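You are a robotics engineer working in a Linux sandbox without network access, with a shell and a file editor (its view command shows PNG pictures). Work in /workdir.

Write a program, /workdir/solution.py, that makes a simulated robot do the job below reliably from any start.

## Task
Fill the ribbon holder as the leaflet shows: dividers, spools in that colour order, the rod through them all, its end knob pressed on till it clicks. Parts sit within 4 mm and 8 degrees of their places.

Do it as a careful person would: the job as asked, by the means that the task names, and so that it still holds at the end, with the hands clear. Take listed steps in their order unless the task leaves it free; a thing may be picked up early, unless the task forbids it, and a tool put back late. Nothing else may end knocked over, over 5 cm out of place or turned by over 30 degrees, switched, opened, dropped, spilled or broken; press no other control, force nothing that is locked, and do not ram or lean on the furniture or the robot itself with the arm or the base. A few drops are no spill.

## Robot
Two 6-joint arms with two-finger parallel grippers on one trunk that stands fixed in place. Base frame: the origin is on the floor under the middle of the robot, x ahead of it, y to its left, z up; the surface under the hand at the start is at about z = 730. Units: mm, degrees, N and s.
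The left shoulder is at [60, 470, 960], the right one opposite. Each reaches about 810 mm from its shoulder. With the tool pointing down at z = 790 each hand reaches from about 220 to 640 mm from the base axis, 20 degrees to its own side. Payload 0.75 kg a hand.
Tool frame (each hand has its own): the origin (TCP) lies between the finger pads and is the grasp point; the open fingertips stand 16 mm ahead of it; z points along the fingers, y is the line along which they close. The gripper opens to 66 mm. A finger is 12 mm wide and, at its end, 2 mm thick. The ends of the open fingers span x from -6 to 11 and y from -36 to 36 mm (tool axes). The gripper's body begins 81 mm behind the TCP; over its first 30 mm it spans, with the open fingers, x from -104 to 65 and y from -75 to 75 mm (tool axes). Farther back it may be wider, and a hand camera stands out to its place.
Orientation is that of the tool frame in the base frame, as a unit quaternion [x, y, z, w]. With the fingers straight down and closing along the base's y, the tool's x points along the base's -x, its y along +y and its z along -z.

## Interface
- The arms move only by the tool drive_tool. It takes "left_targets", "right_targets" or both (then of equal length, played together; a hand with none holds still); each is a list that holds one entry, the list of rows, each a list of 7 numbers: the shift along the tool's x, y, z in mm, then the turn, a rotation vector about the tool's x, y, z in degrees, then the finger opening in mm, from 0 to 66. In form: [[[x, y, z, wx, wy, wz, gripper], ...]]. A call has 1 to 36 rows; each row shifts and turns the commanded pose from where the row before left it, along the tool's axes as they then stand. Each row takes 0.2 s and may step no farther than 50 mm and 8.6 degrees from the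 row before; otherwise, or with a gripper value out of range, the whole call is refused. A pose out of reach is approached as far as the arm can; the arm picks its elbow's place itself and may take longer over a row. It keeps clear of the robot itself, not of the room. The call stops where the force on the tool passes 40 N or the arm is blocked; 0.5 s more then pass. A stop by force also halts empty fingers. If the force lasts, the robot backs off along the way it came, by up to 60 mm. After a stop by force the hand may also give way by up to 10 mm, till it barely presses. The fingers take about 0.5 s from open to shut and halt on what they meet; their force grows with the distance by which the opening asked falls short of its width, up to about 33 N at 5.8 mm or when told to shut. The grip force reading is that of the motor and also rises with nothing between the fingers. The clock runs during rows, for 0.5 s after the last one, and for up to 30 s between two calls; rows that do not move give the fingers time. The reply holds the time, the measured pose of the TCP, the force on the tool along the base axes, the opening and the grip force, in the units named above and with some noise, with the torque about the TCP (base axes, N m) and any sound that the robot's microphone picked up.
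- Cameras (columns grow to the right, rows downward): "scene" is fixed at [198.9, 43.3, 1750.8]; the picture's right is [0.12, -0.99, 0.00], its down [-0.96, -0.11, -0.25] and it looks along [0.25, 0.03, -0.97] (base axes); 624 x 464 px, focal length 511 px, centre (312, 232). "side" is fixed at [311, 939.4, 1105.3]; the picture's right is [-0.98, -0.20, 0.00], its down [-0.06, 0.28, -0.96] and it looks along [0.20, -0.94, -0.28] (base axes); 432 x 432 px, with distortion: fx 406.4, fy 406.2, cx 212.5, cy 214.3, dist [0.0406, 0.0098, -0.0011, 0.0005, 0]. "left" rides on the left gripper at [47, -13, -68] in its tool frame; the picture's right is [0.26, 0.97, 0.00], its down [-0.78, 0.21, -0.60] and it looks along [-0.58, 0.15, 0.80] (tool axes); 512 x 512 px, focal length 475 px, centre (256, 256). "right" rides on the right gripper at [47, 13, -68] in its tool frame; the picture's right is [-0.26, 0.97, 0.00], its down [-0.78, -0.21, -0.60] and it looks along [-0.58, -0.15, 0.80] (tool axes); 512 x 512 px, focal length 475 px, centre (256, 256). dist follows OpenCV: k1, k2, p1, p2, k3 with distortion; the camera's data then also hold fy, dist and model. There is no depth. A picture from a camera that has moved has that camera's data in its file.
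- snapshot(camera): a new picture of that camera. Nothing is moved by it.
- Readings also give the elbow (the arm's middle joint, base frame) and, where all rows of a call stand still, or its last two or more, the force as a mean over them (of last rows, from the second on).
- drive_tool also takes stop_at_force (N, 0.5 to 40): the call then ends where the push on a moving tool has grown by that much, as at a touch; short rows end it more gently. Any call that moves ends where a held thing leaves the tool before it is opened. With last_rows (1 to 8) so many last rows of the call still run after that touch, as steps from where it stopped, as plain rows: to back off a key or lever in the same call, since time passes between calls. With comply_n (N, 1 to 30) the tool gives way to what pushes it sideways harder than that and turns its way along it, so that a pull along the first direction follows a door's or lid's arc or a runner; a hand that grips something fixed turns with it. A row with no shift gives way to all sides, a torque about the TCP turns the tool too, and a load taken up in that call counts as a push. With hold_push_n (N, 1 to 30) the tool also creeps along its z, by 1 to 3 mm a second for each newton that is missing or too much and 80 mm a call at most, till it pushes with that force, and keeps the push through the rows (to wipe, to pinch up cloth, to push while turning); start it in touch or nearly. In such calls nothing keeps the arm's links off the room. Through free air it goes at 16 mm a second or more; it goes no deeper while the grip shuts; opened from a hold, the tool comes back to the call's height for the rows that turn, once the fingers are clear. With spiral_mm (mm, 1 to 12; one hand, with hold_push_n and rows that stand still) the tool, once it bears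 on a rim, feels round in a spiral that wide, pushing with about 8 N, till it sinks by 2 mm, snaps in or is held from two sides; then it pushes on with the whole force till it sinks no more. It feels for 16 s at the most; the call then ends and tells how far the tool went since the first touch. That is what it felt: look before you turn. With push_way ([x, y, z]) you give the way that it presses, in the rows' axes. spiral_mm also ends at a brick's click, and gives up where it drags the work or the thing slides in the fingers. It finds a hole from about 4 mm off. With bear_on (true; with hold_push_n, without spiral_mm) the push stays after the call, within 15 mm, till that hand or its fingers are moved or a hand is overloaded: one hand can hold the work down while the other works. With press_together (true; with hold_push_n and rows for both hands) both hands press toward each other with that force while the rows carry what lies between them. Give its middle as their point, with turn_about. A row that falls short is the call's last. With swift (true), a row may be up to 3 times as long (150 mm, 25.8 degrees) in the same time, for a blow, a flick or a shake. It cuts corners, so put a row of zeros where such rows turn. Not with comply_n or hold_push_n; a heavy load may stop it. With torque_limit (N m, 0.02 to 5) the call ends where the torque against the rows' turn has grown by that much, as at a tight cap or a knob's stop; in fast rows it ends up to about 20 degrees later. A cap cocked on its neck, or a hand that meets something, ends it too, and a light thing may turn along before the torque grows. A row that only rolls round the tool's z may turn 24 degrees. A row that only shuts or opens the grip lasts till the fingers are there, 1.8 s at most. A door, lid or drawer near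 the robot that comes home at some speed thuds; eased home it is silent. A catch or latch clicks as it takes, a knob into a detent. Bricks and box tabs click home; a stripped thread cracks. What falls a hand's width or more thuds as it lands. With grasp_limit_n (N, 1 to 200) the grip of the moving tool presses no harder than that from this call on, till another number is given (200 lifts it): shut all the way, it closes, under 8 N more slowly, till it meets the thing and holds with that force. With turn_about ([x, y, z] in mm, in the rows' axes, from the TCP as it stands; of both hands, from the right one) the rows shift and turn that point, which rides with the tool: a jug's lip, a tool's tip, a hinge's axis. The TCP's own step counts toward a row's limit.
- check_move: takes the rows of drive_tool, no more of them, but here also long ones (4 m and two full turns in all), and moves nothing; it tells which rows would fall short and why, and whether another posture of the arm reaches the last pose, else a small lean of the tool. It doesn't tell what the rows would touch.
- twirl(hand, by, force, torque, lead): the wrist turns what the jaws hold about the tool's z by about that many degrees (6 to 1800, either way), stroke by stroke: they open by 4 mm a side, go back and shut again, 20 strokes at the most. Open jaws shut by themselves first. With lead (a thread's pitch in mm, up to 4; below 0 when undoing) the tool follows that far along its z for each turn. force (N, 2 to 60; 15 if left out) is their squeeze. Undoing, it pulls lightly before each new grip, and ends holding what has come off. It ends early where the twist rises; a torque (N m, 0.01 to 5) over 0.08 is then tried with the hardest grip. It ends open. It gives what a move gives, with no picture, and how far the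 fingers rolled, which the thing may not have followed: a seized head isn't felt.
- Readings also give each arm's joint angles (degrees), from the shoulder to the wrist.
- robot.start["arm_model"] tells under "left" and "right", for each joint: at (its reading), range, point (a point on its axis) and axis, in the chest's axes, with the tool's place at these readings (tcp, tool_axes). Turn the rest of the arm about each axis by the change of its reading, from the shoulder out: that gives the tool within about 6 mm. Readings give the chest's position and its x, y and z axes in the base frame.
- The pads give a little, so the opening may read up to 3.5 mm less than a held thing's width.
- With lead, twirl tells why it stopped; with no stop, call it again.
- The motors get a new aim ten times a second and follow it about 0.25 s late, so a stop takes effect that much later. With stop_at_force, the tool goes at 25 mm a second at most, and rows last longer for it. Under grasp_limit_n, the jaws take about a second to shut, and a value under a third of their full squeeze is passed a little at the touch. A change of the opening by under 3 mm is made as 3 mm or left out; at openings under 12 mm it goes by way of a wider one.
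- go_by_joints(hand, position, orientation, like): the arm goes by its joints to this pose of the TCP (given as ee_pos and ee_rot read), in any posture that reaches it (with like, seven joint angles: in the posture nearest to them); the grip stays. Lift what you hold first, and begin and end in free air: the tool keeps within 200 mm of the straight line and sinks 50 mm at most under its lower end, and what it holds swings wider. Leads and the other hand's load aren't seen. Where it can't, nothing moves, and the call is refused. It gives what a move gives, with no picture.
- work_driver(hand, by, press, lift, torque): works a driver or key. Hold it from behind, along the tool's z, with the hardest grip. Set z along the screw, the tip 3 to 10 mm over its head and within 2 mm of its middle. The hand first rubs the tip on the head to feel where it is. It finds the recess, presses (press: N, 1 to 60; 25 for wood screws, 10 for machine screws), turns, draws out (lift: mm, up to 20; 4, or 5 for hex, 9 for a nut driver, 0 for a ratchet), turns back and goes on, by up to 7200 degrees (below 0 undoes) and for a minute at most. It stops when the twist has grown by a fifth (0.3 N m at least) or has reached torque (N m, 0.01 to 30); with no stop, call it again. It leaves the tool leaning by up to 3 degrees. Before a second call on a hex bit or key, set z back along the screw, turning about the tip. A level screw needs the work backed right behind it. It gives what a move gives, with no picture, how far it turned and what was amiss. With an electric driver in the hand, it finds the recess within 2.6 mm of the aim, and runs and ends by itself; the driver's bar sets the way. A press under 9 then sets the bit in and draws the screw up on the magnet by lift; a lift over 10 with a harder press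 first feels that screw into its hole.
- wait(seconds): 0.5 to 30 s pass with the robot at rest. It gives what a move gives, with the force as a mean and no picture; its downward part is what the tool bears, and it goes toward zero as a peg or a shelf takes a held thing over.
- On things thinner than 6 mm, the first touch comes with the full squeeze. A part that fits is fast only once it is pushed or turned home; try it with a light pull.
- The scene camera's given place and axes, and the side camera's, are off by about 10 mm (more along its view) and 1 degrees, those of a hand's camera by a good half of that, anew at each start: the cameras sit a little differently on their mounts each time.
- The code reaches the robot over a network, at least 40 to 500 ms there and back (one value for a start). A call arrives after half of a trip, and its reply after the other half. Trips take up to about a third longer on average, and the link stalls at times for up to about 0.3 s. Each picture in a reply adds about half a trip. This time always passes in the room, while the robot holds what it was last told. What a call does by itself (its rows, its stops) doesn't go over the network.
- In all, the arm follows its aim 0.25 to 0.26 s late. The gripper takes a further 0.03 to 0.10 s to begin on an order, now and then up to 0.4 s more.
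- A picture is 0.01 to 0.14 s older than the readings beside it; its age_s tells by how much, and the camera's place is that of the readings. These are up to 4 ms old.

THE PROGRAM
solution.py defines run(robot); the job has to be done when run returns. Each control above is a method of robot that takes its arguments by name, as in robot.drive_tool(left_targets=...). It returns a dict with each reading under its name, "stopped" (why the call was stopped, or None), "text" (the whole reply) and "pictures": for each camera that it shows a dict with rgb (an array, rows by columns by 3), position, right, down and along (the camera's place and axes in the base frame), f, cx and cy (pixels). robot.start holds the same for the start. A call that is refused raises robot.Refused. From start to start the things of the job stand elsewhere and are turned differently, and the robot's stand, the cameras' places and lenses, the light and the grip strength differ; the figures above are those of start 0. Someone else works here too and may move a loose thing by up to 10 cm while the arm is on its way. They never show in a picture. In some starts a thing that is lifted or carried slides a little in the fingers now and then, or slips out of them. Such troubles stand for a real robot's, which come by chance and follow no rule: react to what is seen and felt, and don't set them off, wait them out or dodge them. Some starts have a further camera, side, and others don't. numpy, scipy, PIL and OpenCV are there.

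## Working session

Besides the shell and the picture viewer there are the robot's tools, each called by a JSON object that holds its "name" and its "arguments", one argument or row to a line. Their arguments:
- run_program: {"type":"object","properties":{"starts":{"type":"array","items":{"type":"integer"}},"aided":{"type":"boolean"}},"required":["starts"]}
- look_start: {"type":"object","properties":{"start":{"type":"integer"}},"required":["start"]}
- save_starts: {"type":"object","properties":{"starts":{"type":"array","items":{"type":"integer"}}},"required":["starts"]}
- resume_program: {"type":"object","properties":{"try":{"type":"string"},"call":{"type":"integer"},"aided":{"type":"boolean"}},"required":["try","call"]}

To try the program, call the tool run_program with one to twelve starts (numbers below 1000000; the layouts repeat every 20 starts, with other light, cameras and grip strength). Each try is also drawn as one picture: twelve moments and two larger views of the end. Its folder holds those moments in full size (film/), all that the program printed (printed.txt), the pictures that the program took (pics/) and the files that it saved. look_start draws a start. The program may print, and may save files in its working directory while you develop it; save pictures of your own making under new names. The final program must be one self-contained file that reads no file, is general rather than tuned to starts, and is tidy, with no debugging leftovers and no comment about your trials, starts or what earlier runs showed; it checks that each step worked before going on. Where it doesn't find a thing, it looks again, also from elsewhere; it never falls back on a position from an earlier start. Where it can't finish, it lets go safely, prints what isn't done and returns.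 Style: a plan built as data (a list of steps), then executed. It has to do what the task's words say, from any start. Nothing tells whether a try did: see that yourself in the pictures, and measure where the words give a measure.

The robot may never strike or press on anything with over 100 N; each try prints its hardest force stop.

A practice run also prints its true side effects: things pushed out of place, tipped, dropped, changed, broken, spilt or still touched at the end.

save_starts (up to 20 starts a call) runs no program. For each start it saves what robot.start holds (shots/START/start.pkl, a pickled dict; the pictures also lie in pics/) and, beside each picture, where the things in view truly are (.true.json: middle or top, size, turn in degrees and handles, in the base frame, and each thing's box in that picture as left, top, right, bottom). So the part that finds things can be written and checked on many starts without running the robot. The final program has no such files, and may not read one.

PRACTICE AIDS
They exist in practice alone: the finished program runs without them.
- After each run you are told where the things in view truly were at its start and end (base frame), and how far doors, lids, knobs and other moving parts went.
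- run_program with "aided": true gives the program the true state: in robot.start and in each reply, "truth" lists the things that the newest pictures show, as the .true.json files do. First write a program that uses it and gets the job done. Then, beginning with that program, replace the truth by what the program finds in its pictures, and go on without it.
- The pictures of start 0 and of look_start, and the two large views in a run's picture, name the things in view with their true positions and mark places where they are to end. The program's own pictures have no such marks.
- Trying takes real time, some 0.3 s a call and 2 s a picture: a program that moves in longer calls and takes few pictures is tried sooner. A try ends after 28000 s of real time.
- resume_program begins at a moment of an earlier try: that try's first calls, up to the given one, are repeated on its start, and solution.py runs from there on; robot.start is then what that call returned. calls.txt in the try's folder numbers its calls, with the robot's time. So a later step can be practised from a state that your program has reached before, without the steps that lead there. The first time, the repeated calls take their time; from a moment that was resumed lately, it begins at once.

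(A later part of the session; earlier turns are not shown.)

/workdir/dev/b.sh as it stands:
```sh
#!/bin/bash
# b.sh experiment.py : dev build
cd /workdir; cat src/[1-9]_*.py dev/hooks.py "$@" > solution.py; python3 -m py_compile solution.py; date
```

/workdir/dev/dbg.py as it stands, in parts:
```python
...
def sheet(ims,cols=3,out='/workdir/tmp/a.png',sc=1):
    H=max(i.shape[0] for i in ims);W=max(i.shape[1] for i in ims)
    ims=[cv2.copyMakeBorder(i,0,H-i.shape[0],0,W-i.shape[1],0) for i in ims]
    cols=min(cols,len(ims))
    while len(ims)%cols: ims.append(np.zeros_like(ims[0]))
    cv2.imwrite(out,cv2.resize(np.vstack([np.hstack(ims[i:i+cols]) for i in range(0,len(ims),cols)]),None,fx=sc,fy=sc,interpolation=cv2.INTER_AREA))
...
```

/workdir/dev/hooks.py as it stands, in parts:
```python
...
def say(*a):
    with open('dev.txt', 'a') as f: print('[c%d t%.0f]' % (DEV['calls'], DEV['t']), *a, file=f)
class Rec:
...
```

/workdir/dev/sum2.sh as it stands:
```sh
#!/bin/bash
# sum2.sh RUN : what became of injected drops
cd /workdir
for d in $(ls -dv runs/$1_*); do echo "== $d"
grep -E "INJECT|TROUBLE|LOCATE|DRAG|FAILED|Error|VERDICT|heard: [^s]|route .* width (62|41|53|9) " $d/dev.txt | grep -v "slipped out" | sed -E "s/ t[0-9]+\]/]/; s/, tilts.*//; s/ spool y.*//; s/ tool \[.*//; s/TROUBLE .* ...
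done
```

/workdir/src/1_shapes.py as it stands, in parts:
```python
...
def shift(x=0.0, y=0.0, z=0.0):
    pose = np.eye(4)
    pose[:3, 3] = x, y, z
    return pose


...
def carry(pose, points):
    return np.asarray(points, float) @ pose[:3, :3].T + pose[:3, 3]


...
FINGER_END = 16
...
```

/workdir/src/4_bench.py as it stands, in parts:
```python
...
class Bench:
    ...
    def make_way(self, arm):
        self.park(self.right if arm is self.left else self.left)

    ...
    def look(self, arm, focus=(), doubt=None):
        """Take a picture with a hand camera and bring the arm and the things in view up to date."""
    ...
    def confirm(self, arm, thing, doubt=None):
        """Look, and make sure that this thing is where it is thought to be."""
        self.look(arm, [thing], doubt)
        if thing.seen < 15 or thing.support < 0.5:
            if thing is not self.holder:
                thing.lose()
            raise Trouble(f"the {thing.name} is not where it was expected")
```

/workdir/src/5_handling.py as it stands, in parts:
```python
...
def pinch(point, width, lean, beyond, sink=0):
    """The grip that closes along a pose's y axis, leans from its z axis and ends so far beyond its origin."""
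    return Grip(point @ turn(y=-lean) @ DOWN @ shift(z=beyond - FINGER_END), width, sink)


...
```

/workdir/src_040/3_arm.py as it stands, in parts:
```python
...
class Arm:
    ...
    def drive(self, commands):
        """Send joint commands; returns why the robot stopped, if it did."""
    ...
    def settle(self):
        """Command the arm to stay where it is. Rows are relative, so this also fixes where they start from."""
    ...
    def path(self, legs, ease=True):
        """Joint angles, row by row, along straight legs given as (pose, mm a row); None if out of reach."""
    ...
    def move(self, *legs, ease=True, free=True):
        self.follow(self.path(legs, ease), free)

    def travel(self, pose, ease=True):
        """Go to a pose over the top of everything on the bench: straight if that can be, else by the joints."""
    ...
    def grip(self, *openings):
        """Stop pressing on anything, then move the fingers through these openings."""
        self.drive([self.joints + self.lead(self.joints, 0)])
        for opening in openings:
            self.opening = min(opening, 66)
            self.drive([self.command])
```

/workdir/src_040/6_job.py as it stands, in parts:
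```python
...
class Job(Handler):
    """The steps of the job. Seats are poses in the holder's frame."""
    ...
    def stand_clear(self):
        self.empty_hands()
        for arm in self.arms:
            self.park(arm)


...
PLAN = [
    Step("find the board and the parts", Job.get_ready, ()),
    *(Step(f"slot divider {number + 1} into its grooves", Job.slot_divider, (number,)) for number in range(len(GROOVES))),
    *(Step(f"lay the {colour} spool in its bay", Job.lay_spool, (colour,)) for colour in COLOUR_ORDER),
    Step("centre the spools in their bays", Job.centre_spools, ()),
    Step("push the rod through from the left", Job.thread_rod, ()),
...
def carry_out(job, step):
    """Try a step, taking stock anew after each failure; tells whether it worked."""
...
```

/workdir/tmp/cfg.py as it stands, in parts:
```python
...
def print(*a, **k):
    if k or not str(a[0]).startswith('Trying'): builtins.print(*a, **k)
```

{"name": "run_program", "arguments": {
  "starts": [101,102,103,104,105,106,107,108],
  "aided": true
}}

```text
start 101: the program ran to its end; ended at 906 s after 670 calls; force stops 0; side effects: ribbon divider3 is still touched; picture: runs/041_start101/film.png
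truly, at the start (base frame, mm): ribbon spool middle [330.0, 25.0, 765.0], turned 0.0 degrees; ribbon spool middle [330.0, -131.0, 765.0], turned 0.0 degrees; ribbon spool middle [330.0, -79.0, 765.0], turned 0.0 degrees; ribbon spool middle [330.0, 77.0, 765.0], turned 0.0 degrees; ribbon spool middle [330.0, -27.0, 765.0], turned 0.0 degrees; divider middle [480.0, -18.0, 759.0], turned -90.0 degrees; divider middle [480.0, -58.0, 759.0], turned -90.0 degrees; divider middle [480.0, -98.0, 759.0], turned -90.0 degrees; divider middle [480.0, -138.0, 759.0], turned -90.0 degrees; spool rod middle [310.0, 374.0, 757.0], turned -179.0 degrees; end knob middle [325.0, 231.0, 748.0], turned 84.0 degrees; ribbon holder middle [440.0, 172.0, 767.0], turned -90.0 degrees; ribbon work board middle [400.0, 172.0, 744.0], turned -90.0 degrees
truly, at the end (base frame, mm): ribbon spool middle [330.0, 25.0, 766.0], turned 0.0 degrees; ribbon spool middle [330.0, -131.0, 766.0], turned 0.0 degrees; ribbon spool middle [330.0, -79.0, 766.0], turned 0.0 degrees; ribbon spool middle [330.0, 77.0, 766.0], turned 0.0 degrees; ribbon spool middle [330.0, -27.0, 766.0], turned 0.0 degrees; divider middle [440.0, 214.0, 769.0], turned -89.0 degrees; divider middle [440.0, 185.0, 769.0], turned -90.0 degrees; divider middle [440.0, 158.0, 769.0], turned -90.0 degrees; divider middle [268.0, -493.0, 956.0], turned -90.0 degrees; spool rod middle [310.0, 374.0, 757.0], turned -179.0 degrees; end knob middle [325.0, 231.0, 748.0], turned 84.0 degrees; leaf pane middle [396.0, 658.0, 739.0], turned 0.0 degrees; leaf pane middle [501.0, 647.0, 739.0], turned 144.0 degrees; leaf pane middle [494.0, 724.0, 739.0], turned 38.0 degrees; ribbon holder middle [440.0, 172.0, 767.0], turned -90.0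 degrees; ribbon work board middle [400.0, 172.0, 744.0], turned -90.0 degrees
Trying to slot divider 4 into its grooves: the divider 4 lies so that no hand can take it.
Trying to slot divider 4 into its grooves: the divider 4 lies so that no hand can take it.
Trying to slot divider 4 into its grooves: the divider 4 lies so that no hand can take it.
Trying to slot divider 4 into its grooves: the divider 4 lies so that no hand can take it.
Trying to slot divider 4 into its grooves: the divider 4 lies so that no hand can take it.
Trying to slot divider 4 into its grooves: the divider 4 lies so that no hand can take it.

start 102: the program ran to its end; ended at 1172 s after 857 calls; force stops 0; side effects: none; picture: runs/041_start102/film.png
truly, at the start (base frame, mm): ribbon spool middle [380.0, -25.0, 765.0], turned 0.0 degrees; ribbon spool middle [380.0, -181.0, 765.0], turned 0.0 degrees; ribbon spool middle [380.0, -129.0, 765.0], turned 0.0 degrees; ribbon spool middle [380.0, 27.0, 765.0], turned 0.0 degrees; ribbon spool middle [380.0, -77.0, 765.0], turned 0.0 degrees; divider middle [530.0, -68.0, 759.0], turned -90.0 degrees; divider middle [530.0, -108.0, 759.0], turned -90.0 degrees; divider middle [530.0, -148.0, 759.0], turned -90.0 degrees; divider middle [530.0, -188.0, 759.0], turned -90.0 degrees; spool rod middle [360.0, 324.0, 757.0], turned -179.0 degrees; end knob middle [407.0, 85.0, 748.0], turned 68.0 degrees; ribbon holder middle [490.0, 122.0, 767.0], turned -90.0 degrees; ribbon work board middle [450.0, 122.0, 744.0], turned -90.0 degrees
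truly, at the end (base frame, mm): ribbon spool middle [380.0, -25.0, 766.0], turned 0.0 degrees; ribbon spool middle [380.0, -181.0, 766.0], turned 0.0 degrees; ribbon spool middle [380.0, -129.0, 766.0], turned 0.0 degrees; ribbon spool middle [380.0, 27.0, 766.0], turned 0.0 degrees; ribbon spool middle [380.0, -77.0, 766.0], turned 0.0 degrees; divider middle [492.0, 162.0, 769.0], turned -90.0 degrees; divider middle [492.0, 135.0, 769.0], turned -90.0 degrees; divider middle [490.0, 107.0, 769.0], turned -90.0 degrees; divider middle [492.0, 78.0, 769.0], turned -90.0 degrees; spool rod middle [360.0, 324.0, 757.0], turned -179.0 degrees; end knob middle [407.0, 85.0, 748.0], turned 68.0 degrees; leaf pane middle [446.0, 608.0, 739.0], turned 0.0 degrees; leaf pane middle [444.0, 692.0, 739.0], turned -94.0 degrees; leaf pane middle [552.0, 596.0, 739.0], turned 144.0 degrees; leaf pane middle [545.0, 674.0, 739.0], turned 38.0 degrees

start 103: the program ran to its end; ended at 590 s after 313 calls; force stops 0; side effects: none; picture: runs/041_start103/film.png
truly, at the start (base frame, mm): ribbon spool middle [330.0, -125.0, 765.0], turned 0.0 degrees; ribbon spool middle [330.0, -281.0, 765.0], turned 0.0 degrees; ribbon spool middle [330.0, -229.0, 765.0], turned 0.0 degrees; ribbon spool middle [330.0, -73.0, 765.0], turned 0.0 degrees; ribbon spool middle [330.0, -177.0, 765.0], turned 0.0 degrees; divider middle [480.0, -168.0, 759.0], turned -90.0 degrees; divider middle [480.0, -208.0, 759.0], turned -90.0 degrees; divider middle [480.0, -248.0, 759.0], turned -90.0 degrees; divider middle [480.0, -288.0, 759.0], turned -90.0 degrees; spool rod middle [310.0, 224.0, 757.0], turned -179.0 degrees; end knob middle [354.0, -19.0, 748.0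], turned -73.0 degrees; ribbon holder middle [440.0, 22.0, 767.0], turned -90.0 degrees; ribbon work board middle [400.0, 22.0, 744.0], turned -90.0 degrees; ribbon holder leaflet middle [738.0, 3.0, 863.0], turned -103.0 degrees
truly, at the end (base frame, mm): ribbon spool middle [330.0, -125.0, 766.0], turned 0.0 degrees; ribbon spool middle [330.0, -281.0, 766.0], turned 0.0 degrees; ribbon spool middle [330.0, -229.0, 766.0], turned 0.0 degrees; ribbon spool middle [330.0, -73.0, 766.0], turned 0.0 degrees; ribbon spool middle [330.0, -177.0, 766.0], turned 0.0 degrees; divider middle [440.0, 62.0, 769.0], turned -91.0 degrees; divider middle [439.0, 35.0, 769.0], turned -91.0 degrees; divider middle [438.0, 7.0, 769.0], turned -90.0 degrees; divider middle [438.0, -22.0, 769.0], turned -91.0 degrees; spool rod middle [310.0, 224.0, 757.0], turned -179.0 degrees; end knob middle [354.0, -19.0, 748.0], turned -73.0 degrees; leaf pane middle [396.0, 508.0, 739.0], turned 0.0 degrees; leaf pane middle [394.0, 592.0, 739.0], turned -94.0 degrees; leaf pane middle [502.0, 496.0, 739.0], turned 144.0 degrees; leaf pane middle [621.0, 512.0, 740.0], turned 86.0 degrees

start 104: the program ran to its end; ended at 1512 s after 891 calls; force stops 0; side effects: none; picture: runs/041_start104/film.png
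truly, at the start (base frame, mm): ribbon spool middle [430.0, -25.0, 765.0], turned 0.0 degrees; ribbon spool middle [430.0, -181.0, 765.0], turned 0.0 degrees; ribbon spool middle [430.0, -129.0, 765.0], turned 0.0 degrees; ribbon spool middle [430.0, 27.0, 765.0], turned 0.0 degrees; ribbon spool middle [430.0, -77.0, 765.0], turned 0.0 degrees; divider middle [580.0, -68.0, 759.0], turned -90.0 degrees; divider middle [580.0, -108.0, 759.0], turned -90.0 degrees; divider middle [580.0, -148.0, 759.0], turned -90.0 degrees; divider middle [580.0, -188.0, 759.0], turned -90.0 degrees; spool rod middle [410.0, 324.0, 757.0], turned -179.0 degrees; end knob middle [432.0, 172.0, 748.0], turned -152.0 degrees; ribbon work board middle [500.0, 122.0, 744.0], turned -90.0 degrees; ribbon holder middle [540.0, 122.0, 767.0], turned -90.0 degrees
truly, at the end (base frame, mm): ribbon spool middle [430.0, -25.0, 766.0], turned 0.0 degrees; ribbon spool middle [430.0, -181.0, 766.0], turned 0.0 degrees; ribbon spool middle [430.0, -129.0, 766.0], turned 0.0 degrees; ribbon spool middle [430.0, 27.0, 766.0], turned 0.0 degrees; ribbon spool middle [430.0, -77.0, 766.0], turned 0.0 degrees; divider middle [541.0, 162.0, 769.0], turned -90.0 degrees; divider middle [540.0, 134.0, 769.0], turned -90.0 degrees; divider middle [540.0, 106.0, 769.0], turned -90.0 degrees; divider middle [541.0, 79.0, 769.0], turned -90.0 degrees; spool rod middle [410.0, 324.0, 757.0], turned -179.0 degrees; end knob middle [432.0, 172.0, 748.0], turned -152.0 degrees

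start 105: the program ran to its end; ended at 1179 s after 826 calls; force stops 0; side effects: none; picture: runs/041_start105/film.png
truly, at the start (base frame, mm): ribbon spool middle [330.0, -25.0, 765.0], turned 0.0 degrees; ribbon spool middle [330.0, -181.0, 765.0], turned 0.0 degrees; ribbon spool middle [330.0, -129.0, 765.0], turned 0.0 degrees; ribbon spool middle [330.0, 27.0, 765.0], turned 0.0 degrees; ribbon spool middle [330.0, -77.0, 765.0], turned 0.0 degrees; divider middle [480.0, -68.0, 759.0], turned -90.0 degrees; divider middle [480.0, -108.0, 759.0], turned -90.0 degrees; divider middle [480.0, -148.0, 759.0], turned -90.0 degrees; divider middle [480.0, -188.0, 759.0], turned -90.0 degrees; spool rod middle [310.0, 324.0, 757.0], turned -179.0 degrees; end knob middle [384.0, 14.0, 749.0], turned 180.0 degrees; ribbon holder middle [440.0, 122.0, 767.0], turned -90.0 degrees; ribbon work board middle [400.0, 122.0, 744.0], turned -90.0 degrees; ribbon holder leaflet middle [705.0, 8.0, 863.0], turned -93.0 degrees
truly, at the end (base frame, mm): ribbon spool middle [330.0, -25.0, 766.0], turned 0.0 degrees; ribbon spool middle [330.0, -181.0, 766.0], turned 0.0 degrees; ribbon spool middle [330.0, -129.0, 766.0], turned 0.0 degrees; ribbon spool middle [330.0, 27.0, 766.0], turned 0.0 degrees; ribbon spool middle [330.0, -77.0, 766.0], turned 0.0 degrees; divider middle [439.0, 163.0, 769.0], turned -90.0 degrees; divider middle [440.0, 135.0, 769.0], turned -90.0 degrees; divider middle [439.0, 108.0, 769.0], turned 90.0 degrees; divider middle [440.0, 80.0, 769.0], turned 91.0 degrees; spool rod middle [310.0, 324.0, 757.0], turned -179.0 degrees; end knob middle [384.0, 14.0, 749.0], turned 180.0 degrees; leaf pane middle [396.0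, 608.0, 739.0], turned 0.0 degrees; leaf pane middle [393.0, 692.0, 739.0], turned -94.0 degrees; leaf pane middle [501.0, 597.0, 739.0], turned 144.0 degrees; leaf pane middle [494.0, 674.0, 739.0], turned 38.0 degrees; leaf pane middle [621.0, 612.0, 740.0], turned 86.0 degrees
truly, parts that move: card mailer right inner wall turns from 90 (shut) to 0 (open) degrees: 0 at the start, 0 to 0 on the way, 0 at the end
Trying to slot divider 4 into its grooves: the divider 4 is not where it was expected.

start 106: the program ran to its end; ended at 887 s after 670 calls; force stops 0; side effects: none; picture: runs/041_start106/film.png
truly, at the start (base frame, mm): ribbon spool middle [380.0, -75.0, 765.0], turned 0.0 degrees; ribbon spool middle [380.0, -231.0, 765.0], turned 0.0 degrees; ribbon spool middle [380.0, -179.0, 765.0], turned 0.0 degrees; ribbon spool middle [380.0, -23.0, 765.0], turned 0.0 degrees; ribbon spool middle [380.0, -127.0, 765.0], turned 0.0 degrees; divider middle [530.0, -118.0, 759.0], turned -90.0 degrees; divider middle [530.0, -158.0, 759.0], turned -90.0 degrees; divider middle [530.0, -198.0, 759.0], turned -90.0 degrees; divider middle [530.0, -238.0, 759.0], turned -90.0 degrees; spool rod middle [360.0, 274.0, 757.0], turned -179.0 degrees; end knob middle [350.0, 47.0, 748.0], turned 52.0 degrees; ribbon work board middle [450.0, 72.0, 744.0], turned -90.0 degrees; ribbon holder middle [490.0, 72.0, 767.0], turned -90.0 degrees
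truly, at the end (base frame, mm): ribbon spool middle [380.0, -75.0, 766.0], turned 0.0 degrees; ribbon spool middle [380.0, -231.0, 766.0], turned 0.0 degrees; ribbon spool middle [380.0, -179.0, 766.0], turned 0.0 degrees; ribbon spool middle [380.0, -23.0, 766.0], turned 0.0 degrees; ribbon spool middle [380.0, -127.0, 766.0], turned 0.0 degrees; divider middle [492.0, 108.0, 769.0], turned -90.0 degrees; divider middle [490.0, 80.0, 769.0], turned -90.0 degrees; divider middle [492.0, 52.0, 769.0], turned -90.0 degrees; divider middle [491.0, 24.0, 769.0], turned -90.0 degrees; spool rod middle [360.0, 274.0, 757.0], turned -179.0 degrees; end knob middle [350.0, 47.0, 748.0], turned 52.0 degrees; leaf pane middle [446.0, 558.0, 739.0], turned 0.0 degrees; leaf pane middle [552.0, 546.0, 739.0], turned 144.0 degrees

start 107: the program ran to its end; ended at 1152 s after 847 calls; force stops 0; side effects: none; picture: runs/041_start107/film.png
truly, at the start (base frame, mm): ribbon spool middle [380.0, -25.0, 765.0], turned 0.0 degrees; ribbon spool middle [380.0, -181.0, 765.0], turned 0.0 degrees; ribbon spool middle [380.0, -129.0, 765.0], turned 0.0 degrees; ribbon spool middle [380.0, 27.0, 765.0], turned 0.0 degrees; ribbon spool middle [380.0, -77.0, 765.0], turned 0.0 degrees; divider middle [530.0, -68.0, 759.0], turned -90.0 degrees; divider middle [530.0, -108.0, 759.0], turned -90.0 degrees; divider middle [530.0, -148.0, 759.0], turned -90.0 degrees; divider middle [530.0, -188.0, 759.0], turned -90.0 degrees; spool rod middle [360.0, 324.0, 757.0], turned -179.0 degrees; end knob middle [374.0, 146.0, 748.0], turned 87.0 degrees; ribbon holder middle [490.0, 122.0, 767.0], turned -90.0 degrees; ribbon work board middle [450.0, 122.0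, 744.0], turned -90.0 degrees
truly, at the end (base frame, mm): ribbon spool middle [380.0, -25.0, 766.0], turned 0.0 degrees; ribbon spool middle [380.0, -181.0, 766.0], turned 180.0 degrees; ribbon spool middle [380.0, -129.0, 766.0], turned 0.0 degrees; ribbon spool middle [380.0, 27.0, 766.0], turned 0.0 degrees; ribbon spool middle [380.0, -77.0, 766.0], turned 0.0 degrees; divider middle [488.0, 166.0, 769.0], turned -90.0 degrees; divider middle [489.0, 138.0, 769.0], turned -90.0 degrees; divider middle [488.0, 110.0, 769.0], turned -90.0 degrees; divider middle [489.0, 82.0, 769.0], turned -89.0 degrees; spool rod middle [360.0, 324.0, 757.0], turned -179.0 degrees; end knob middle [374.0, 146.0, 748.0], turned 87.0 degrees; leaf pane middle [446.0, 608.0, 739.0], turned 0.0 degrees; leaf pane middle [443.0, 692.0, 739.0], turned -94.0 degrees; leaf pane middle [551.0, 597.0, 739.0], turned 144.0 degrees; leaf pane middle [544.0, 674.0, 739.0], turned 38.0 degrees

start 108: the program ran to its end; ended at 2175 s after 1106 calls; force stops 0; side effects: none; picture: runs/041_start108/film.png
truly, at the start (base frame, mm): ribbon spool middle [330.0, -25.0, 765.0], turned 0.0 degrees; ribbon spool middle [330.0, -181.0, 765.0], turned 0.0 degrees; ribbon spool middle [330.0, -129.0, 765.0], turned 0.0 degrees; ribbon spool middle [330.0, 27.0, 765.0], turned 0.0 degrees; ribbon spool middle [330.0, -77.0, 765.0], turned 0.0 degrees; divider middle [480.0, -68.0, 759.0], turned -90.0 degrees; divider middle [480.0, -108.0, 759.0], turned -90.0 degrees; divider middle [480.0, -148.0, 759.0], turned -90.0 degrees; divider middle [480.0, -188.0, 759.0], turned -90.0 degrees; spool rod middle [310.0, 324.0, 757.0], turned -179.0 degrees; end knob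 middle [364.0, 163.0, 748.0], turned 170.0 degrees; ribbon holder middle [440.0, 122.0, 767.0], turned -90.0 degrees; ribbon work board middle [400.0, 122.0, 744.0], turned -90.0 degrees
truly, at the end (base frame, mm): ribbon spool middle [330.0, -25.0, 766.0], turned 0.0 degrees; ribbon spool middle [330.0, -181.0, 766.0], turned 0.0 degrees; ribbon spool middle [330.0, -129.0, 766.0], turned 0.0 degrees; ribbon spool middle [330.0, 27.0, 766.0], turned 0.0 degrees; ribbon spool middle [330.0, -77.0, 766.0], turned 0.0 degrees; divider middle [440.0, 167.0, 769.0], turned -90.0 degrees; divider middle [440.0, 139.0, 769.0], turned -90.0 degrees; divider middle [440.0, 111.0, 769.0], turned 90.0 degrees; divider middle [440.0, 83.0, 769.0], turned 90.0 degrees; spool rod middle [310.0, 324.0, 757.0], turned -179.0 degrees; end knob middle [364.0, 163.0, 748.0], turned 170.0 degrees; leaf pane middle [396.0, 608.0, 739.0], turned 0.0 degrees; leaf pane middle [394.0, 692.0, 739.0], turned -94.0 degrees; leaf pane middle [502.0, 596.0, 739.0], turned 144.0 degrees; leaf pane middle [495.0, 674.0, 739.0], turned 38.0 degrees
Trying to slot divider 2 into its grooves: the divider 2 is not where it was expected.
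Trying to slot divider 2 into its grooves: the divider 2 was not gripped.
Trying to slot divider 2 into its grooves: the divider 2 was not gripped.
Trying to slot divider 2 into its grooves: the divider 2 is not where it was expected.
Trying to slot divider 2 into its grooves: the divider 2 is not where it was expected.
```

```bash
cd /workdir; for d in runs/041_*; do echo "$d ok $(grep -c 'CYCLE ok' $d/dev.txt) failed $(grep -c 'CYCLE FAILED' $d/dev.txt) stands $(grep -c stands $d/dev.txt)"; done; grep -h lifted runs/041_*/dev.txt | awk '{print $NF}' | sort -n | sed -n '1p;5p;100p;$p'; grep -H "CYCLE FAILED" runs/041_*/dev.txt | cut -c1-150; dev/sum2.sh 041 2500
```

```text
runs/041_start101 ok 25 failed 1 stands 25
runs/041_start102 ok 36 failed 0 stands 36
runs/041_start103 ok 9 failed 0 stands 9
runs/041_start104 ok 36 failed 0 stands 36
runs/041_start105 ok 30 failed 1 stands 33
runs/041_start106 ok 27 failed 0 stands 27
runs/041_start107 ok 36 failed 0 stands 36
runs/041_start108 ok 34 failed 1 stands 35
15.8
16.7
19.2
25.7
runs/041_start101/dev.txt:[c657 t872] CYCLE FAILED the divider 4 is not where it was expected
runs/041_start105/dev.txt:[c709 t952] CYCLE FAILED the divider 4 is not where it was expected
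runs/041_start108/dev.txt:[c382 t562] CYCLE FAILED the divider 2 is not where it was expected
== runs/041_start101
[c657] CYCLE FAILED the divider 4 is not where it was expected;[c663] L divider 4 [ 270.1 -139.9 13.7 86.9 103.2 91.4] 50 0.93 1.5;[c663] T divider 4 lies so that no hand can take it;[c666] T divider 4 lies so that no hand can take it;[c667] T divider 4 lies so that no hand can take it;[c668] T divider 4 lies so that no hand can take it;[c669] T divider 4 lies so that no hand can take it;[c670] T divider 4 lies so that no hand can take it;[c670] FAILED 3;

== runs/041_start102

== runs/041_start103

== runs/041_start104

== runs/041_start105
[c709] CYCLE FAILED the divider 4 is not where it was expected;[c715] L divider 4 [-186.9 -92.7 2. 52.1 -91.1 -91.1] 113 0.95 0.0;[c715] route divider 4 left width 62 open 66 ease 50;[c738] route divider 4 left width 62 open 66 ease 50;[c743] T divider 4 is not where it was expected;[c750] L divider 4 [-110.1 22.5 2. 90. 1.6 1.6] 115 0.96 0.0;[c750] route divider 4 left width 41 open 66 ease 70;[c771] route divider 4 left width 62 open 66 ease 50;

== runs/041_start106

== runs/041_start107

== runs/041_start108
[c382] CYCLE FAILED the divider 2 is not where it was expected;[c388] L divider 2 [-177.8 -99.7 0. 0. 0. 60. ] 0 0.00 1.5;[c390] L divider 2 [-177.8 -99.7 0. 0. 0. 60. ] 0 0.00 1.5;[c394] L divider 2 [-177.8 -99.7 0. 0. 0. 60. ] 0 0.00 1.5;[c397] L divider 2 [ 229.8 -500.5 -9. 0. 0. 161.8] 84 0.61 0.0;[c401] L divider 2 [-171.2 -99.4 4.5 6.9 8.7 56.7] 70 0.25 1.5;[c404] L divider 2 [-250.4 -60.2 -9. 0. 0. 88.2] 55 0.22 0.0;[c407] L divider 2 [-214.2 -102.7 -0.4 66.2 67.2 70.3] 138 0.44 1.5;[c409] L divider 2 [-142.3 -105.6 13.4 33.1 -2.8 -83.7] 73 0.59 1.5;[c415] L divider 2 [-213.7 -181. 5.9 0.4 -5.9 -90.1] 115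 0.63 1.5;[c418] L divider 2 [ 22.2 -243.5 18.9 -1.2 -29.6 -91.4] 101 0.63 1.5;[c421] L divider 2 [ 15.4 -230. 16.1 17.9 -3.7 -88.4] 81 0.58 1.5;[c426] L divider 2 [ -78.9 -206.2 1.2 6.8 -1.1 -89.6] 83 0.60 1.5;[c429] L divider 2 [-177.8 -99.7 0. 0. 0. 60. ] 0 0.00 1.5;[c432] L divider 2 [ 40.4 -270. -0. 0. 0. 4. ] 0 0.00 0.0;[c435] L divider 2 [ 30.5 -287.3 0.2 8.1 -8.2 -89.7] 65 0.74 1.5;[c443] T divider 2 is not where it was expected;[c450] L divider 2 [ 40.8 -289. -3.5 4.2 -3.9 -89.9] 0 0.00 1.5;[c453] L divider 2 [ 40.8 -289. -3.5 4.2 -3.9 -89.9] 0 0.00 1.5;[c458] L divider 2 [ 226.5 -499.9 -9. 0. 0. 163.4] 82 0.67 0.0;[c460] L divider 2 [ 40.8 -289. -3.5 4.2 -3.9 -89.9] 0 0.00 1.5;[c462] L divider 2 [ 30.7 -291.6 3.1 -4.4 -10.8 89.3] 56 0.62 1.5;[c465] L divider 2 [ 44.9 -274.9 13. 89. -0.4 -0.3] 45 0.59 1.5;[c470] L divider 2 [ 6. -230.5 24.9 1.3 49.7 0.6] 68 0.45 1.5;[c473] L divider 2 [ 14.9 -238.1 18.1 -24.5 3.1 86.6] 103 0.59 1.5;[c479] L divider 2 [ 45.5 -316. -4.5 -46.1 -106.4 -115.4] 0 0.00 1.5;[c481] L divider 2 [ 70.1 -279.6 25.2 -18.9 -21. 88.8] 85 0.56 1.5;[c484] L divider 2 [ 63.9 -231.7 14.1 23.8 -33.8 -86.9] 87 0.43 1.5;[c487] L divider 2 [ 50. -203.6 11.3 13.1 -32.5 -90.8] 86 0.61 1.5;[c493] L divider 2 [ 57.8 -47.4 6.1 15.3 -51.6 -92.9] 97 0.93 1.5;[c493] DRAG divider 2 left [26. 15. 0.] [ 39.1 -39.2 39.5 0. -20. 0. ];[c504] L divider 2 [ 84.3 -33.4 6.8 12.1 -47. -92.7] 0 0.00 1.5;[c507] L divider 2 [-244. 176.5 2.9 23.3 3. -86.9] 60 0.60 1.5;[c512] L divider 2 [ 227.8 -492.1 -9. 0. 0. -18.5] 80 0.70 0.0;[c525] T divider 2 was not gripped;[c530] L divider 2 [ 230.1 -485.3 -9. 0. 0. -30.3] 0 0.00 1.5;[c533] L divider 2 [ 230.1 -485.3 -9. 0. 0. -30.3] 0 0.00 1.5;[c538] L divider 2 [ 220. -483.9 -9. 0. 0. -19.4] 81 0.70 0.0;[c550] T divider 2 was not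 gripped;[c556] L divider 2 [ 222.7 -476.5 -9. 0. 0. -32.4] 0 0.00 1.5;[c559] L d
```

```bash
cd /workdir; grep -B12 -A1 "CYCLE FAILED" runs/041_start101/dev.txt | cut -c1-170; grep -B8 -A1 "CYCLE FAILED" runs/041_start105/dev.txt | cut -c1-170;  grep -B8 -A1 "CYCLE FAILED" runs/041_start108/dev.txt | cut -c1-170; grep -h "route" runs/041_start101/dev.txt | tail -3 | cut -c1-220; python3 - <<'E'
import sys,glob,cv2,re
sys.path.insert(0,'/workdir/dev');from dbg import sheet
ims=[]
for r,c in ((101,657),(105,709),(108,382)):
    fs=[f for f in sorted(glob.glob(f'/workdir/runs/041_start{r}/v*.jpg')) if int(re.findall(r'v(\d+)',f)[-1])<=c][-3:]
    ims+=[cv2.imread(f) for f in fs]
sheet(ims,3,sc=0.75)
E
```

```text
[c638 t852]   miss [ 0.2  1.4  0.9  0.1 -0.1  0.2]
[c640 t853]   look r n672 sup0.91 dtool [-0.5  0.3  0.1  0.  -0.2  0.1] board:229/0.96 d4:165/0.89 red:75/0.89 green:176/0.89 purple:27/0.86 
[c640 t853]   miss [1.3 1.7 0.8 0.  0.2 0.1]
[c642 t855]   look r n689 sup0.93 dtool [-0.5  0.3  0.6 -0.  -0.1  0.1] board:231/0.96 d4:163/0.89 red:82/0.96 green:182/0.91 purple:31/0.92 
[c642 t855]   miss [0.9 1.  0.3 0.  0.1 0.1]
[c644 t857]   gap 3.0 32.9 [-0.3 -0.9  0.1  0.1 -0.1  0. ]
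[c645 t858]   lifted 17.7
[c648 t863]   look r n288 sup0.93 dtool [-0.1  0.5  0.6 -0.4  0.3 -0. ] board:159/0.94 green:33/0.85 purple:96/0.94 HELD 91/0.89 [ 0.   0.2 -0.1 -0.2 -0.3  0.1]
[c649 t865]   lower 2.0 [0.  0.  3.  0.  0.1 0.1] [-0.1  1.1  3. ]
[c650 t866]   lower -1.5 [-0.4 -0.8  0.6 -0.2  0.1 -0. ] [-0.2 -1.7  8. ]
[c651 t867]   lower -3.9 [-0.3 -0.5  0.4 -0.2  0.1 -0. ] [ 0.9  2.  13.1]
[c657 t872]   look r n967 sup0.83 dtool [-0.2  0.2  0.6  0.3  0.1 -0.1] board:310/0.93 holder:57/0.82 d4:128/0.26 red:92/0.97 green:266/0.94 purple:114/0.85 
[c657 t872] CYCLE FAILED the divider 4 is not where it was expected
[c661 t880] find_holder [-0.7 -0.1  0.8  0.   0.   0.4] 0.8852022
[c695 t935]   look r n325 sup0.93 dtool [-0.   0.5 -0.8  0.2 -0.5  0.2] board:153/0.97 d4:163/0.89 
[c695 t935]   miss [-0.4  0.1 -0.3  0.5 -0.4 -0.2]
[c697 t937]   gap 3.2 32.3 [ 0.7  0.3  0.  -0.1  0.2  0.1]
[c698 t939]   lifted 19.2
[c701 t943]   look r n234 sup0.95 dtool [0.8 0.4 0.2 0.3 0.6 0.1] board:189/0.99 red:22/0.91 green:18/0.56 HELD 114/0.91 [ 0.1 -0.2 -0.7  0.4 -0.6  0.3]
[c702 t945]   lower 2.0 [ 0.7  0.3  2.9  0.2 -0.1 -0. ] [-1.7 -5.5  1.3]
[c703 t946]   lower -1.6 [ 0.7  0.3  1.3  0.2 -0.1  0. ] [ -4.2 -10.    5.1]
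[c709 t952]   look r n495 sup0.80 dtool [ 0.9 -0.5  0.5 -0.1  0.2 -0.1] board:267/0.91 holder:70/0.75 d4:74/0.34 red:60/1.00 green:13/0.69 knob:11/0.73 
[c709 t952] CYCLE FAILED the divider 4 is not where it was expected
[c713 t959] find_holder [-0.6  0.2  0.8  0.   0.   0.2] 0.8223844
[c367 t541]   miss [ 1.1  0.2  1.6  0.2 -0.1 -0.1]
[c369 t544]   gap 2.9 23.8 [-0.3 -0.5 -0.2  0.  -0.1 -0.1]
[c370 t545]   lifted 19.0
[c373 t550]   look r n144 sup0.94 dtool [-0.3  0.4 -0.   0.1  0.1 -0. ] board:127/0.98 knob:14/0.67 HELD 76/0.89 [ 0.5 -0.  -0.3  0.4 -0.1  0.2]
[c374 t553]   lower 2.0 [ 0.3  0.1  2.5  0.1  0.  -0. ] [0.2 1.8 2.2]
[c375 t554]   lower -2.0 [ 0.2 -0.5  0.1 -0.1  0.2 -0. ] [ -4.  -10.2   6.9]
[c376 t555]   lower -4.4 [ 0.2  0.3 -0.1  0.1  0.1 -0. ] [-4.  -9.2  9.2]
[c382 t562]   look r n463 sup0.80 dtool [ 0.5  0.2  0.8 -0.1  0.6 -0.2] board:218/0.92 holder:90/0.77 d2:76/0.45 red:28/0.82 green:12/0.75 knob:39/0.92 
[c382 t562] CYCLE FAILED the divider 2 is not where it was expected
[c386 t570] find_holder [-1.9  1.6  0.8  0.   0.   0.2] 0.9057446
[c19 t27] route divider 1 left width 4 open 32 ease 41 tool [  19.3 -189.9   34.9    0.   -30.     0. ] grip [-21.    0.   34.9   0.  -30.    0. ] spot None
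[c239 t313] route divider 2 left width 4 open 32 ease 70 tool [-170.4 -185.9   36.8  -10.5   -6.  -119.9] grip [-15.8   0.   36.8   0.  -10.    0. ] spot None
[c463 t614] route divider 3 left width 4 open 32 ease 70 tool [-171.1 -185.9   36.8  -10.5   -6.1 -119.5] grip [-15.8   0.   36.8   0.  -10.    0. ] spot None
```

View /workdir/tmp/a.png

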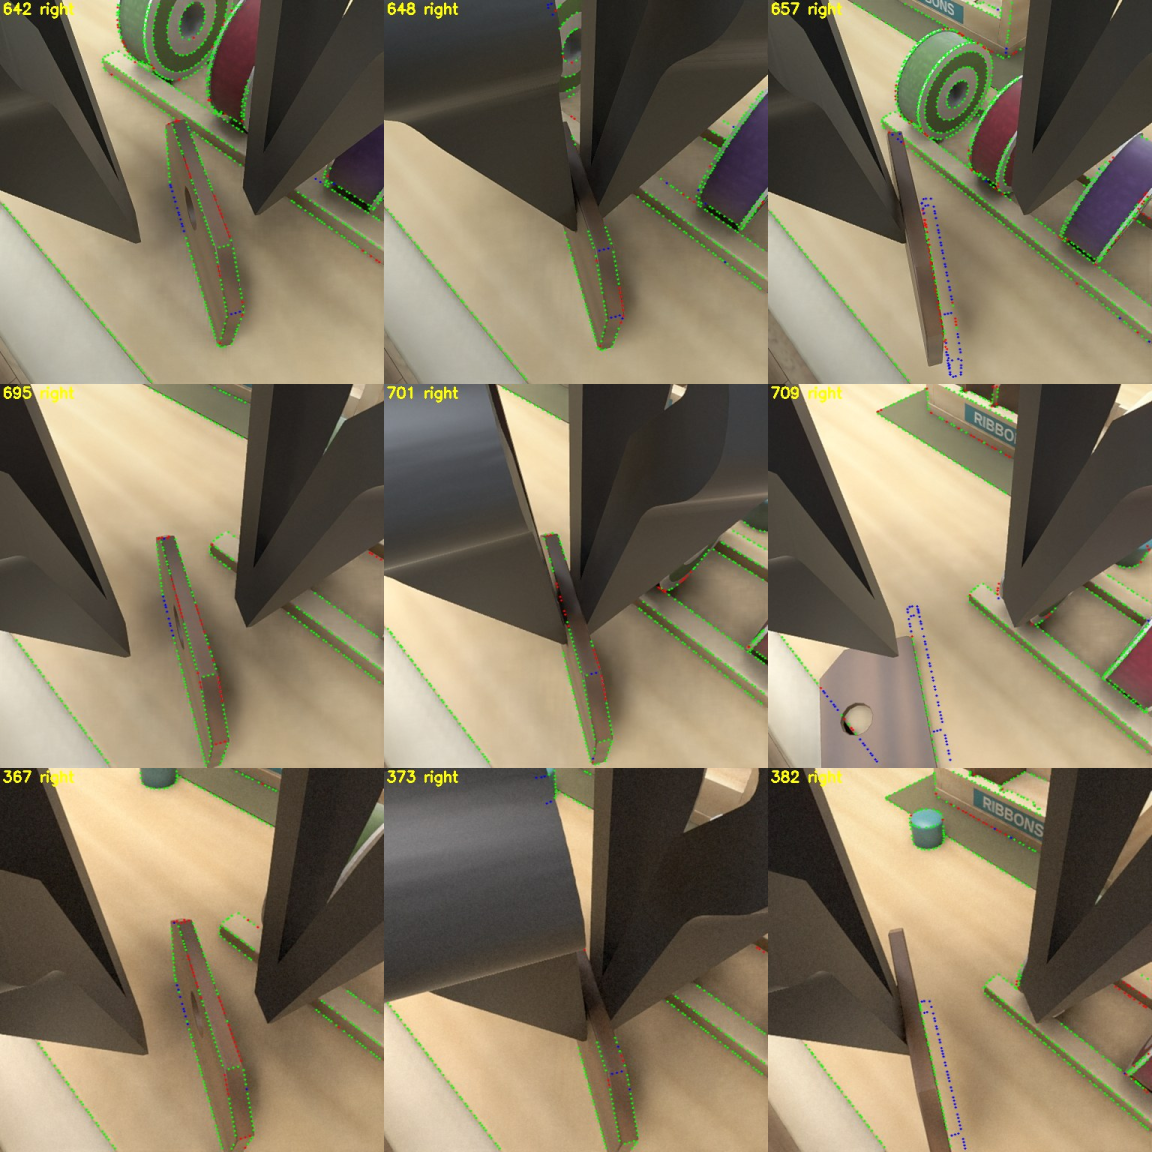

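```bash
cd /workdir; sed -n '643,658p' runs/041_start101/calls.txt | cut -c1-200; ls runs/041_start101 | grep -v -E '^v|^id|^cp' ; for d in runs/041_start10{1,5,8}; do grep -E "  gap|CYCLE F" $d/dev.txt | awk '{printf "%s ", ($3=="CYCLE"?"<<F":$4)}'; echo; done; python3 - <<'E'
import cv2,glob
fs=sorted(glob.glob('/workdir/runs/041_start101/pics/*right*.png'))
print(len(fs),fs[-3:])
E
```

```text
643 855.8 s drive_tool
644 856.8 s drive_tool
645 858.2 s drive_tool
646 859.6 s drive_tool
647 862.7 s drive_tool
648 862.8 s snapshot
649 864.6 s drive_tool
650 865.8 s drive_tool
651 866.9 s drive_tool
652 867.7 s drive_tool
653 868.7 s drive_tool
654 869.9 s drive_tool
655 870.9 s drive_tool
656 872.5 s drive_tool
657 872.5 s snapshot
658 878.7 s drive_tool
calls.txt
dev.txt
film
film.png
joints.txt
moves.txt
pics
printed.txt
solution.py
3.0 3.0 3.3 3.3 3.3 3.3 3.3 3.3 3.3 3.3 3.0 3.3 3.3 3.3 3.3 3.3 3.3 3.3 3.3 3.3 3.0 3.3 3.3 3.3 3.0 3.0 3.0 3.3 3.0 <<F 
2.9 2.9 2.9 2.9 2.9 2.9 2.9 2.9 2.9 2.9 2.9 2.9 2.9 2.9 2.9 2.9 2.9 2.9 2.9 2.9 3.1 3.2 3.2 3.2 3.2 3.2 3.2 3.2 3.2 2.9 3.2 3.1 3.2 3.2 <<F 60.8 39.9 60.8 2.9 
3.0 3.0 3.0 3.0 3.0 3.0 3.0 3.0 3.0 3.0 3.5 3.0 3.5 3.4 3.5 3.4 3.2 2.9 <<F 0.0 0.0 61.0 3.0 3.4 3.5 3.4 3.5 3.4 3.4 3.4 3.4 3.5 3.0 3.2 3.5 3.4 3.5 3.4 3.5 3.5 3.4 3.4 3.0 
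124 ['/workdir/runs/041_start101/pics/695_right.png', '/workdir/runs/041_start101/pics/701_right.png', '/workdir/runs/041_start101/pics/710_right.png']
```

```bash
cd /workdir; cat > dev/stick.py <<'E'

def run(robot):
    robot = Rec(robot)
    job = Job(robot)
    rng = np.random.default_rng(int(abs(robot.start['left_ee_pos'][0]) * 10))
    try:
        carry_out(job, PLAN[0])
        arm = job.right; job.make_way(arm)
        for part in job.dividers[1:3]:
            lean = 10 if part is job.dividers[1] else 25
            tool = lambda x, z: part.pose @ pinch(shift(x, 0, z), 4, lean, 0).tool
            arm.opening = 32; arm.settle(); arm.travel(shift(z=30) @ tool(-13, 21)); job.confirm(arm, part, 2 * part.doubt)
            for n in range(CYCLES):
                x, z = (rng.normal(-13, 1.5), rng.normal(21, 1.2)) if rng.random() < 0.4 else (rng.uniform(-25, 12), rng.uniform(18.5, 35))
                press = rng.random() < 0.6
                arm.opening = 24
                arm.move((shift(z=12) @ tool(x, z), 12), (tool(x, z), 6), free=False)
                if n % 6 == 0:
                    job.confirm(arm, part, (2, .5, 0, 0, 0, 1)); arm.move((tool(x, z), 6), free=False)
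                at = carry(inv(part.pose) @ arm.tool, (0, 0, FINGER_END))
                arm.opening = 0; arm.drive([arm.command]); gap = arm.gap
                if press: arm.move((shift(z=-4) @ arm.tool, 3), free=False)
                gap2 = arm.gap
                arm.grip(3.4, 6.8)
                here = arm.tool
                arm.move((shift(z=47 - z) @ here, 12), free=False)
                arm.opening = 0; arm.drive([arm.command]); stuck = arm.gap > 1.5
                say('STICK', lean, int(press), '%.1f %.1f %.1f %.1f %.1f' % (*at, gap, gap2), int(stuck))
                if stuck:
                    job.look(arm); arm.move((here, 5), free=False); arm.grip(24); arm.move((shift(z=30) @ here, 12), free=False); job.confirm(arm, part, (2, .5, 0, 0, 0, 1))
                else:
                    arm.opening = 24; arm.drive([arm.command])
            arm.move((shift(z=50) @ arm.tool, 12))
        job.stand_clear()
    except Exception: say(traceback.format_exc()); print('CRASH', traceback.format_exc()[-100:])
CYCLES = 130
E
dev/b.sh dev/full.py dev/stick.py
```

```text
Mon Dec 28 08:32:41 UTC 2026
```

{"name": "run_program", "arguments": {
  "starts": [3,5,10,14],
  "aided": true
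}}

```text
start 3: the program ran to its end; ended at 498 s after 345 calls; force stops 0; side effects: none; picture: runs/042_start3/film.png
truly, at the start (base frame, mm): ribbon spool middle [330.0, -125.0, 765.0], turned 0.0 degrees; ribbon spool middle [330.0, -281.0, 765.0], turned 0.0 degrees; ribbon spool middle [330.0, -229.0, 765.0], turned 0.0 degrees; ribbon spool middle [330.0, -73.0, 765.0], turned 0.0 degrees; ribbon spool middle [330.0, -177.0, 765.0], turned 0.0 degrees; divider middle [480.0, -168.0, 759.0], turned -90.0 degrees; divider middle [480.0, -208.0, 759.0], turned -90.0 degrees; divider middle [480.0, -248.0, 759.0], turned -90.0 degrees; divider middle [480.0, -288.0, 759.0], turned -90.0 degrees; spool rod middle [310.0, 224.0, 757.0], turned -179.0 degrees; end knob middle [354.0, -19.0, 748.0], turned -73.0 degrees; ribbon holder middle [440.0, 22.0, 767.0], turned -90.0 degrees; ribbon work board middle [400.0, 22.0, 744.0], turned -90.0 degrees; ribbon holder leaflet middle [738.0, 3.0, 863.0], turned -103.0 degrees
truly, at the end (base frame, mm): ribbon spool middle [330.0, -125.0, 766.0], turned 0.0 degrees; ribbon spool middle [330.0, -281.0, 766.0], turned 0.0 degrees; ribbon spool middle [330.0, -229.0, 766.0], turned 0.0 degrees; ribbon spool middle [330.0, -73.0, 766.0], turned 0.0 degrees; ribbon spool middle [330.0, -177.0, 766.0], turned 0.0 degrees; divider middle [480.0, -168.0, 759.0], turned -90.0 degrees; divider middle [536.0, -208.0, 759.0], turned -90.0 degrees; divider middle [480.0, -248.0, 759.0], turned -90.0 degrees; divider middle [480.0, -288.0, 759.0], turned -90.0 degrees; spool rod middle [310.0, 224.0, 757.0], turned -179.0 degrees; end knob middle [354.0, -19.0, 748.0], turned -73.0 degrees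; ribbon holder middle [440.0, 22.0, 767.0], turned -90.0 degrees; ribbon work board middle [400.0, 22.0, 744.0], turned -90.0 degrees; leaf pane middle [396.0, 508.0, 739.0], turned 0.0 degrees; ribbon holder leaflet middle [738.0, 3.0, 863.0], turned -103.0 degrees; leaf pane middle [502.0, 496.0, 739.0], turned 144.0 degrees
CRASH name} is not where it was expected")
<run_path>.Trouble: the divider 2 is not where it was expected

start 5: the program ran to its end; ended at 573 s after 386 calls; force stops 0; side effects: none; picture: runs/042_start5/film.png
truly, at the start (base frame, mm): ribbon spool middle [330.0, -25.0, 765.0], turned 0.0 degrees; ribbon spool middle [330.0, -181.0, 765.0], turned 0.0 degrees; ribbon spool middle [330.0, -129.0, 765.0], turned 0.0 degrees; ribbon spool middle [330.0, 27.0, 765.0], turned 0.0 degrees; ribbon spool middle [330.0, -77.0, 765.0], turned 0.0 degrees; divider middle [480.0, -68.0, 759.0], turned -90.0 degrees; divider middle [480.0, -108.0, 759.0], turned -90.0 degrees; divider middle [480.0, -148.0, 759.0], turned -90.0 degrees; divider middle [480.0, -188.0, 759.0], turned -90.0 degrees; spool rod middle [310.0, 324.0, 757.0], turned -179.0 degrees; end knob middle [384.0, 14.0, 749.0], turned 180.0 degrees; ribbon holder middle [440.0, 122.0, 767.0], turned -90.0 degrees; ribbon work board middle [400.0, 122.0, 744.0], turned -90.0 degrees; ribbon holder leaflet middle [705.0, 8.0, 863.0], turned -93.0 degrees
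truly, at the end (base frame, mm): ribbon spool middle [330.0, -27.0, 766.0], turned 180.0 degrees; ribbon spool middle [330.0, -183.0, 766.0], turned -180.0 degrees; ribbon spool middle [330.0, -131.0, 766.0], turned -180.0 degrees; ribbon spool middle [330.0, 25.0, 766.0], turned 180.0 degrees; ribbon spool middle [330.0, -79.0, 766.0], turned -180.0 degrees; divider middle [480.0, -70.0, 759.0], turned -90.0 degrees; divider middle [498.0, -111.0, 759.0], turned -90.0 degrees; divider middle [479.0, -150.0, 759.0], turned -90.0 degrees; divider middle [479.0, -190.0, 759.0], turned -90.0 degrees; spool rod middle [310.0, 323.0, 757.0], turned -179.0 degrees; end knob middle [384.0, 12.0, 749.0], turned 179.0 degrees; ribbon holder leaflet middle [705.0, 8.0, 863.0], turned -93.0 degrees; ribbon holder middle [440.0, 120.0, 767.0], turned -90.0 degrees; ribbon work board middle [400.0, 120.0, 744.0], turned -90.0 degrees; leaf pane middle [396.0, 608.0, 739.0], turned 0.0 degrees; leaf pane middle [393.0, 692.0, 739.0], turned -94.0 degrees
CRASH name} is not where it was expected")
<run_path>.Trouble: the divider 2 is not where it was expected

start 10: the program ran to its end; ended at 514 s after 342 calls; force stops 0; side effects: none; picture: runs/042_start10/film.png
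truly, at the start (base frame, mm): ribbon spool middle [330.0, -175.0, 765.0], turned 0.0 degrees; ribbon spool middle [330.0, -331.0, 765.0], turned 0.0 degrees; ribbon spool middle [330.0, -279.0, 765.0], turned 0.0 degrees; ribbon spool middle [330.0, -123.0, 765.0], turned 0.0 degrees; ribbon spool middle [330.0, -227.0, 765.0], turned 0.0 degrees; divider middle [480.0, -218.0, 759.0], turned -90.0 degrees; divider middle [480.0, -258.0, 759.0], turned -90.0 degrees; divider middle [480.0, -298.0, 759.0], turned -90.0 degrees; divider middle [480.0, -338.0, 759.0], turned -90.0 degrees; spool rod middle [310.0, 174.0, 757.0], turned -179.0 degrees; end knob middle [348.0, -66.0, 748.0], turned 163.0 degrees; ribbon holder middle [440.0, -28.0, 767.0], turned -90.0 degrees; ribbon work board middle [400.0, -28.0, 744.0], turned -90.0 degrees; ribbon holder leaflet middle [717.0, 8.0, 863.0], turned -86.0 degrees
truly, at the end (base frame, mm): ribbon spool middle [330.0, -177.0, 766.0], turned 180.0 degrees; ribbon spool middle [330.0, -333.0, 766.0], turned 180.0 degrees; ribbon spool middle [330.0, -281.0, 766.0], turned 180.0 degrees; ribbon spool middle [330.0, -125.0, 766.0], turned 180.0 degrees; ribbon spool middle [330.0, -229.0, 766.0], turned 180.0 degrees; divider middle [480.0, -221.0, 759.0], turned -90.0 degrees; divider middle [510.0, -260.0, 759.0], turned -88.0 degrees; divider middle [480.0, -301.0, 759.0], turned -90.0 degrees; divider middle [480.0, -341.0, 759.0], turned -90.0 degrees; spool rod middle [310.0, 173.0, 757.0], turned -179.0 degrees; end knob middle [348.0, -68.0, 748.0], turned 163.0 degrees; ribbon holder middle [440.0, -30.0, 767.0], turned -90.0 degrees; ribbon work board middle [400.0, -30.0, 744.0], turned -90.0 degrees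; leaf pane middle [394.0, 542.0, 739.0], turned -94.0 degrees; leaf pane middle [396.0, 458.0, 739.0], turned 0.0 degrees; leaf pane middle [495.0, 524.0, 739.0], turned 38.0 degrees
CRASH name} is not where it was expected")
<run_path>.Trouble: the divider 2 is not where it was expected

start 14: the program ran to its end; ended at 872 s after 601 calls; force stops 0; side effects: none; picture: runs/042_start14/film.png
truly, at the start (base frame, mm): ribbon spool middle [330.0, -125.0, 765.0], turned 0.0 degrees; ribbon spool middle [330.0, -281.0, 765.0], turned 0.0 degrees; ribbon spool middle [330.0, -229.0, 765.0], turned 0.0 degrees; ribbon spool middle [330.0, -73.0, 765.0], turned 0.0 degrees; ribbon spool middle [330.0, -177.0, 765.0], turned 0.0 degrees; divider middle [480.0, -168.0, 759.0], turned -90.0 degrees; divider middle [480.0, -208.0, 759.0], turned -90.0 degrees; divider middle [480.0, -248.0, 759.0], turned -90.0 degrees; divider middle [480.0, -288.0, 759.0], turned -90.0 degrees; spool rod middle [310.0, 224.0, 757.0], turned -179.0 degrees; end knob middle [320.0, 21.0, 748.0], turned 38.0 degrees; ribbon holder middle [440.0, 22.0, 767.0], turned -90.0 degrees; ribbon work board middle [400.0, 22.0, 744.0], turned -90.0 degrees; ribbon holder leaflet middle [741.0, 42.0, 863.0], turned -97.0 degrees
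truly, at the end (base frame, mm): ribbon spool middle [331.0, -128.0, 766.0], turned 180.0 degrees; ribbon spool middle [331.0, -283.0, 766.0], turned -180.0 degrees; ribbon spool middle [331.0, -231.0, 766.0], turned -180.0 degrees; ribbon spool middle [331.0, -76.0, 766.0], turned 180.0 degrees; ribbon spool middle [331.0, -180.0, 766.0], turned 180.0 degrees; divider middle [480.0, -171.0, 759.0], turned -90.0 degrees; divider middle [538.0, -210.0, 759.0], turned -91.0 degrees; divider middle [480.0, -251.0, 759.0], turned -90.0 degrees; divider middle [480.0, -291.0, 759.0], turned -90.0 degrees; spool rod middle [311.0, 222.0, 757.0], turned -179.0 degrees; end knob middle [321.0, 19.0, 748.0], turned 38.0 degrees; ribbon holder middle [440.0, 20.0, 767.0], turned -90.0 degrees; ribbon work board middle [401.0, 19.0, 744.0], turned -90.0 degrees; leaf pane middle [396.0, 508.0, 739.0], turned 0.0 degrees; leaf pane middle [502.0, 496.0, 739.0], turned 144.0 degrees; ribbon holder leaflet middle [741.0, 42.0, 863.0], turned -97.0 degrees
CRASH name} is not where it was expected")
<run_path>.Trouble: the divider 2 is not where it was expected
```

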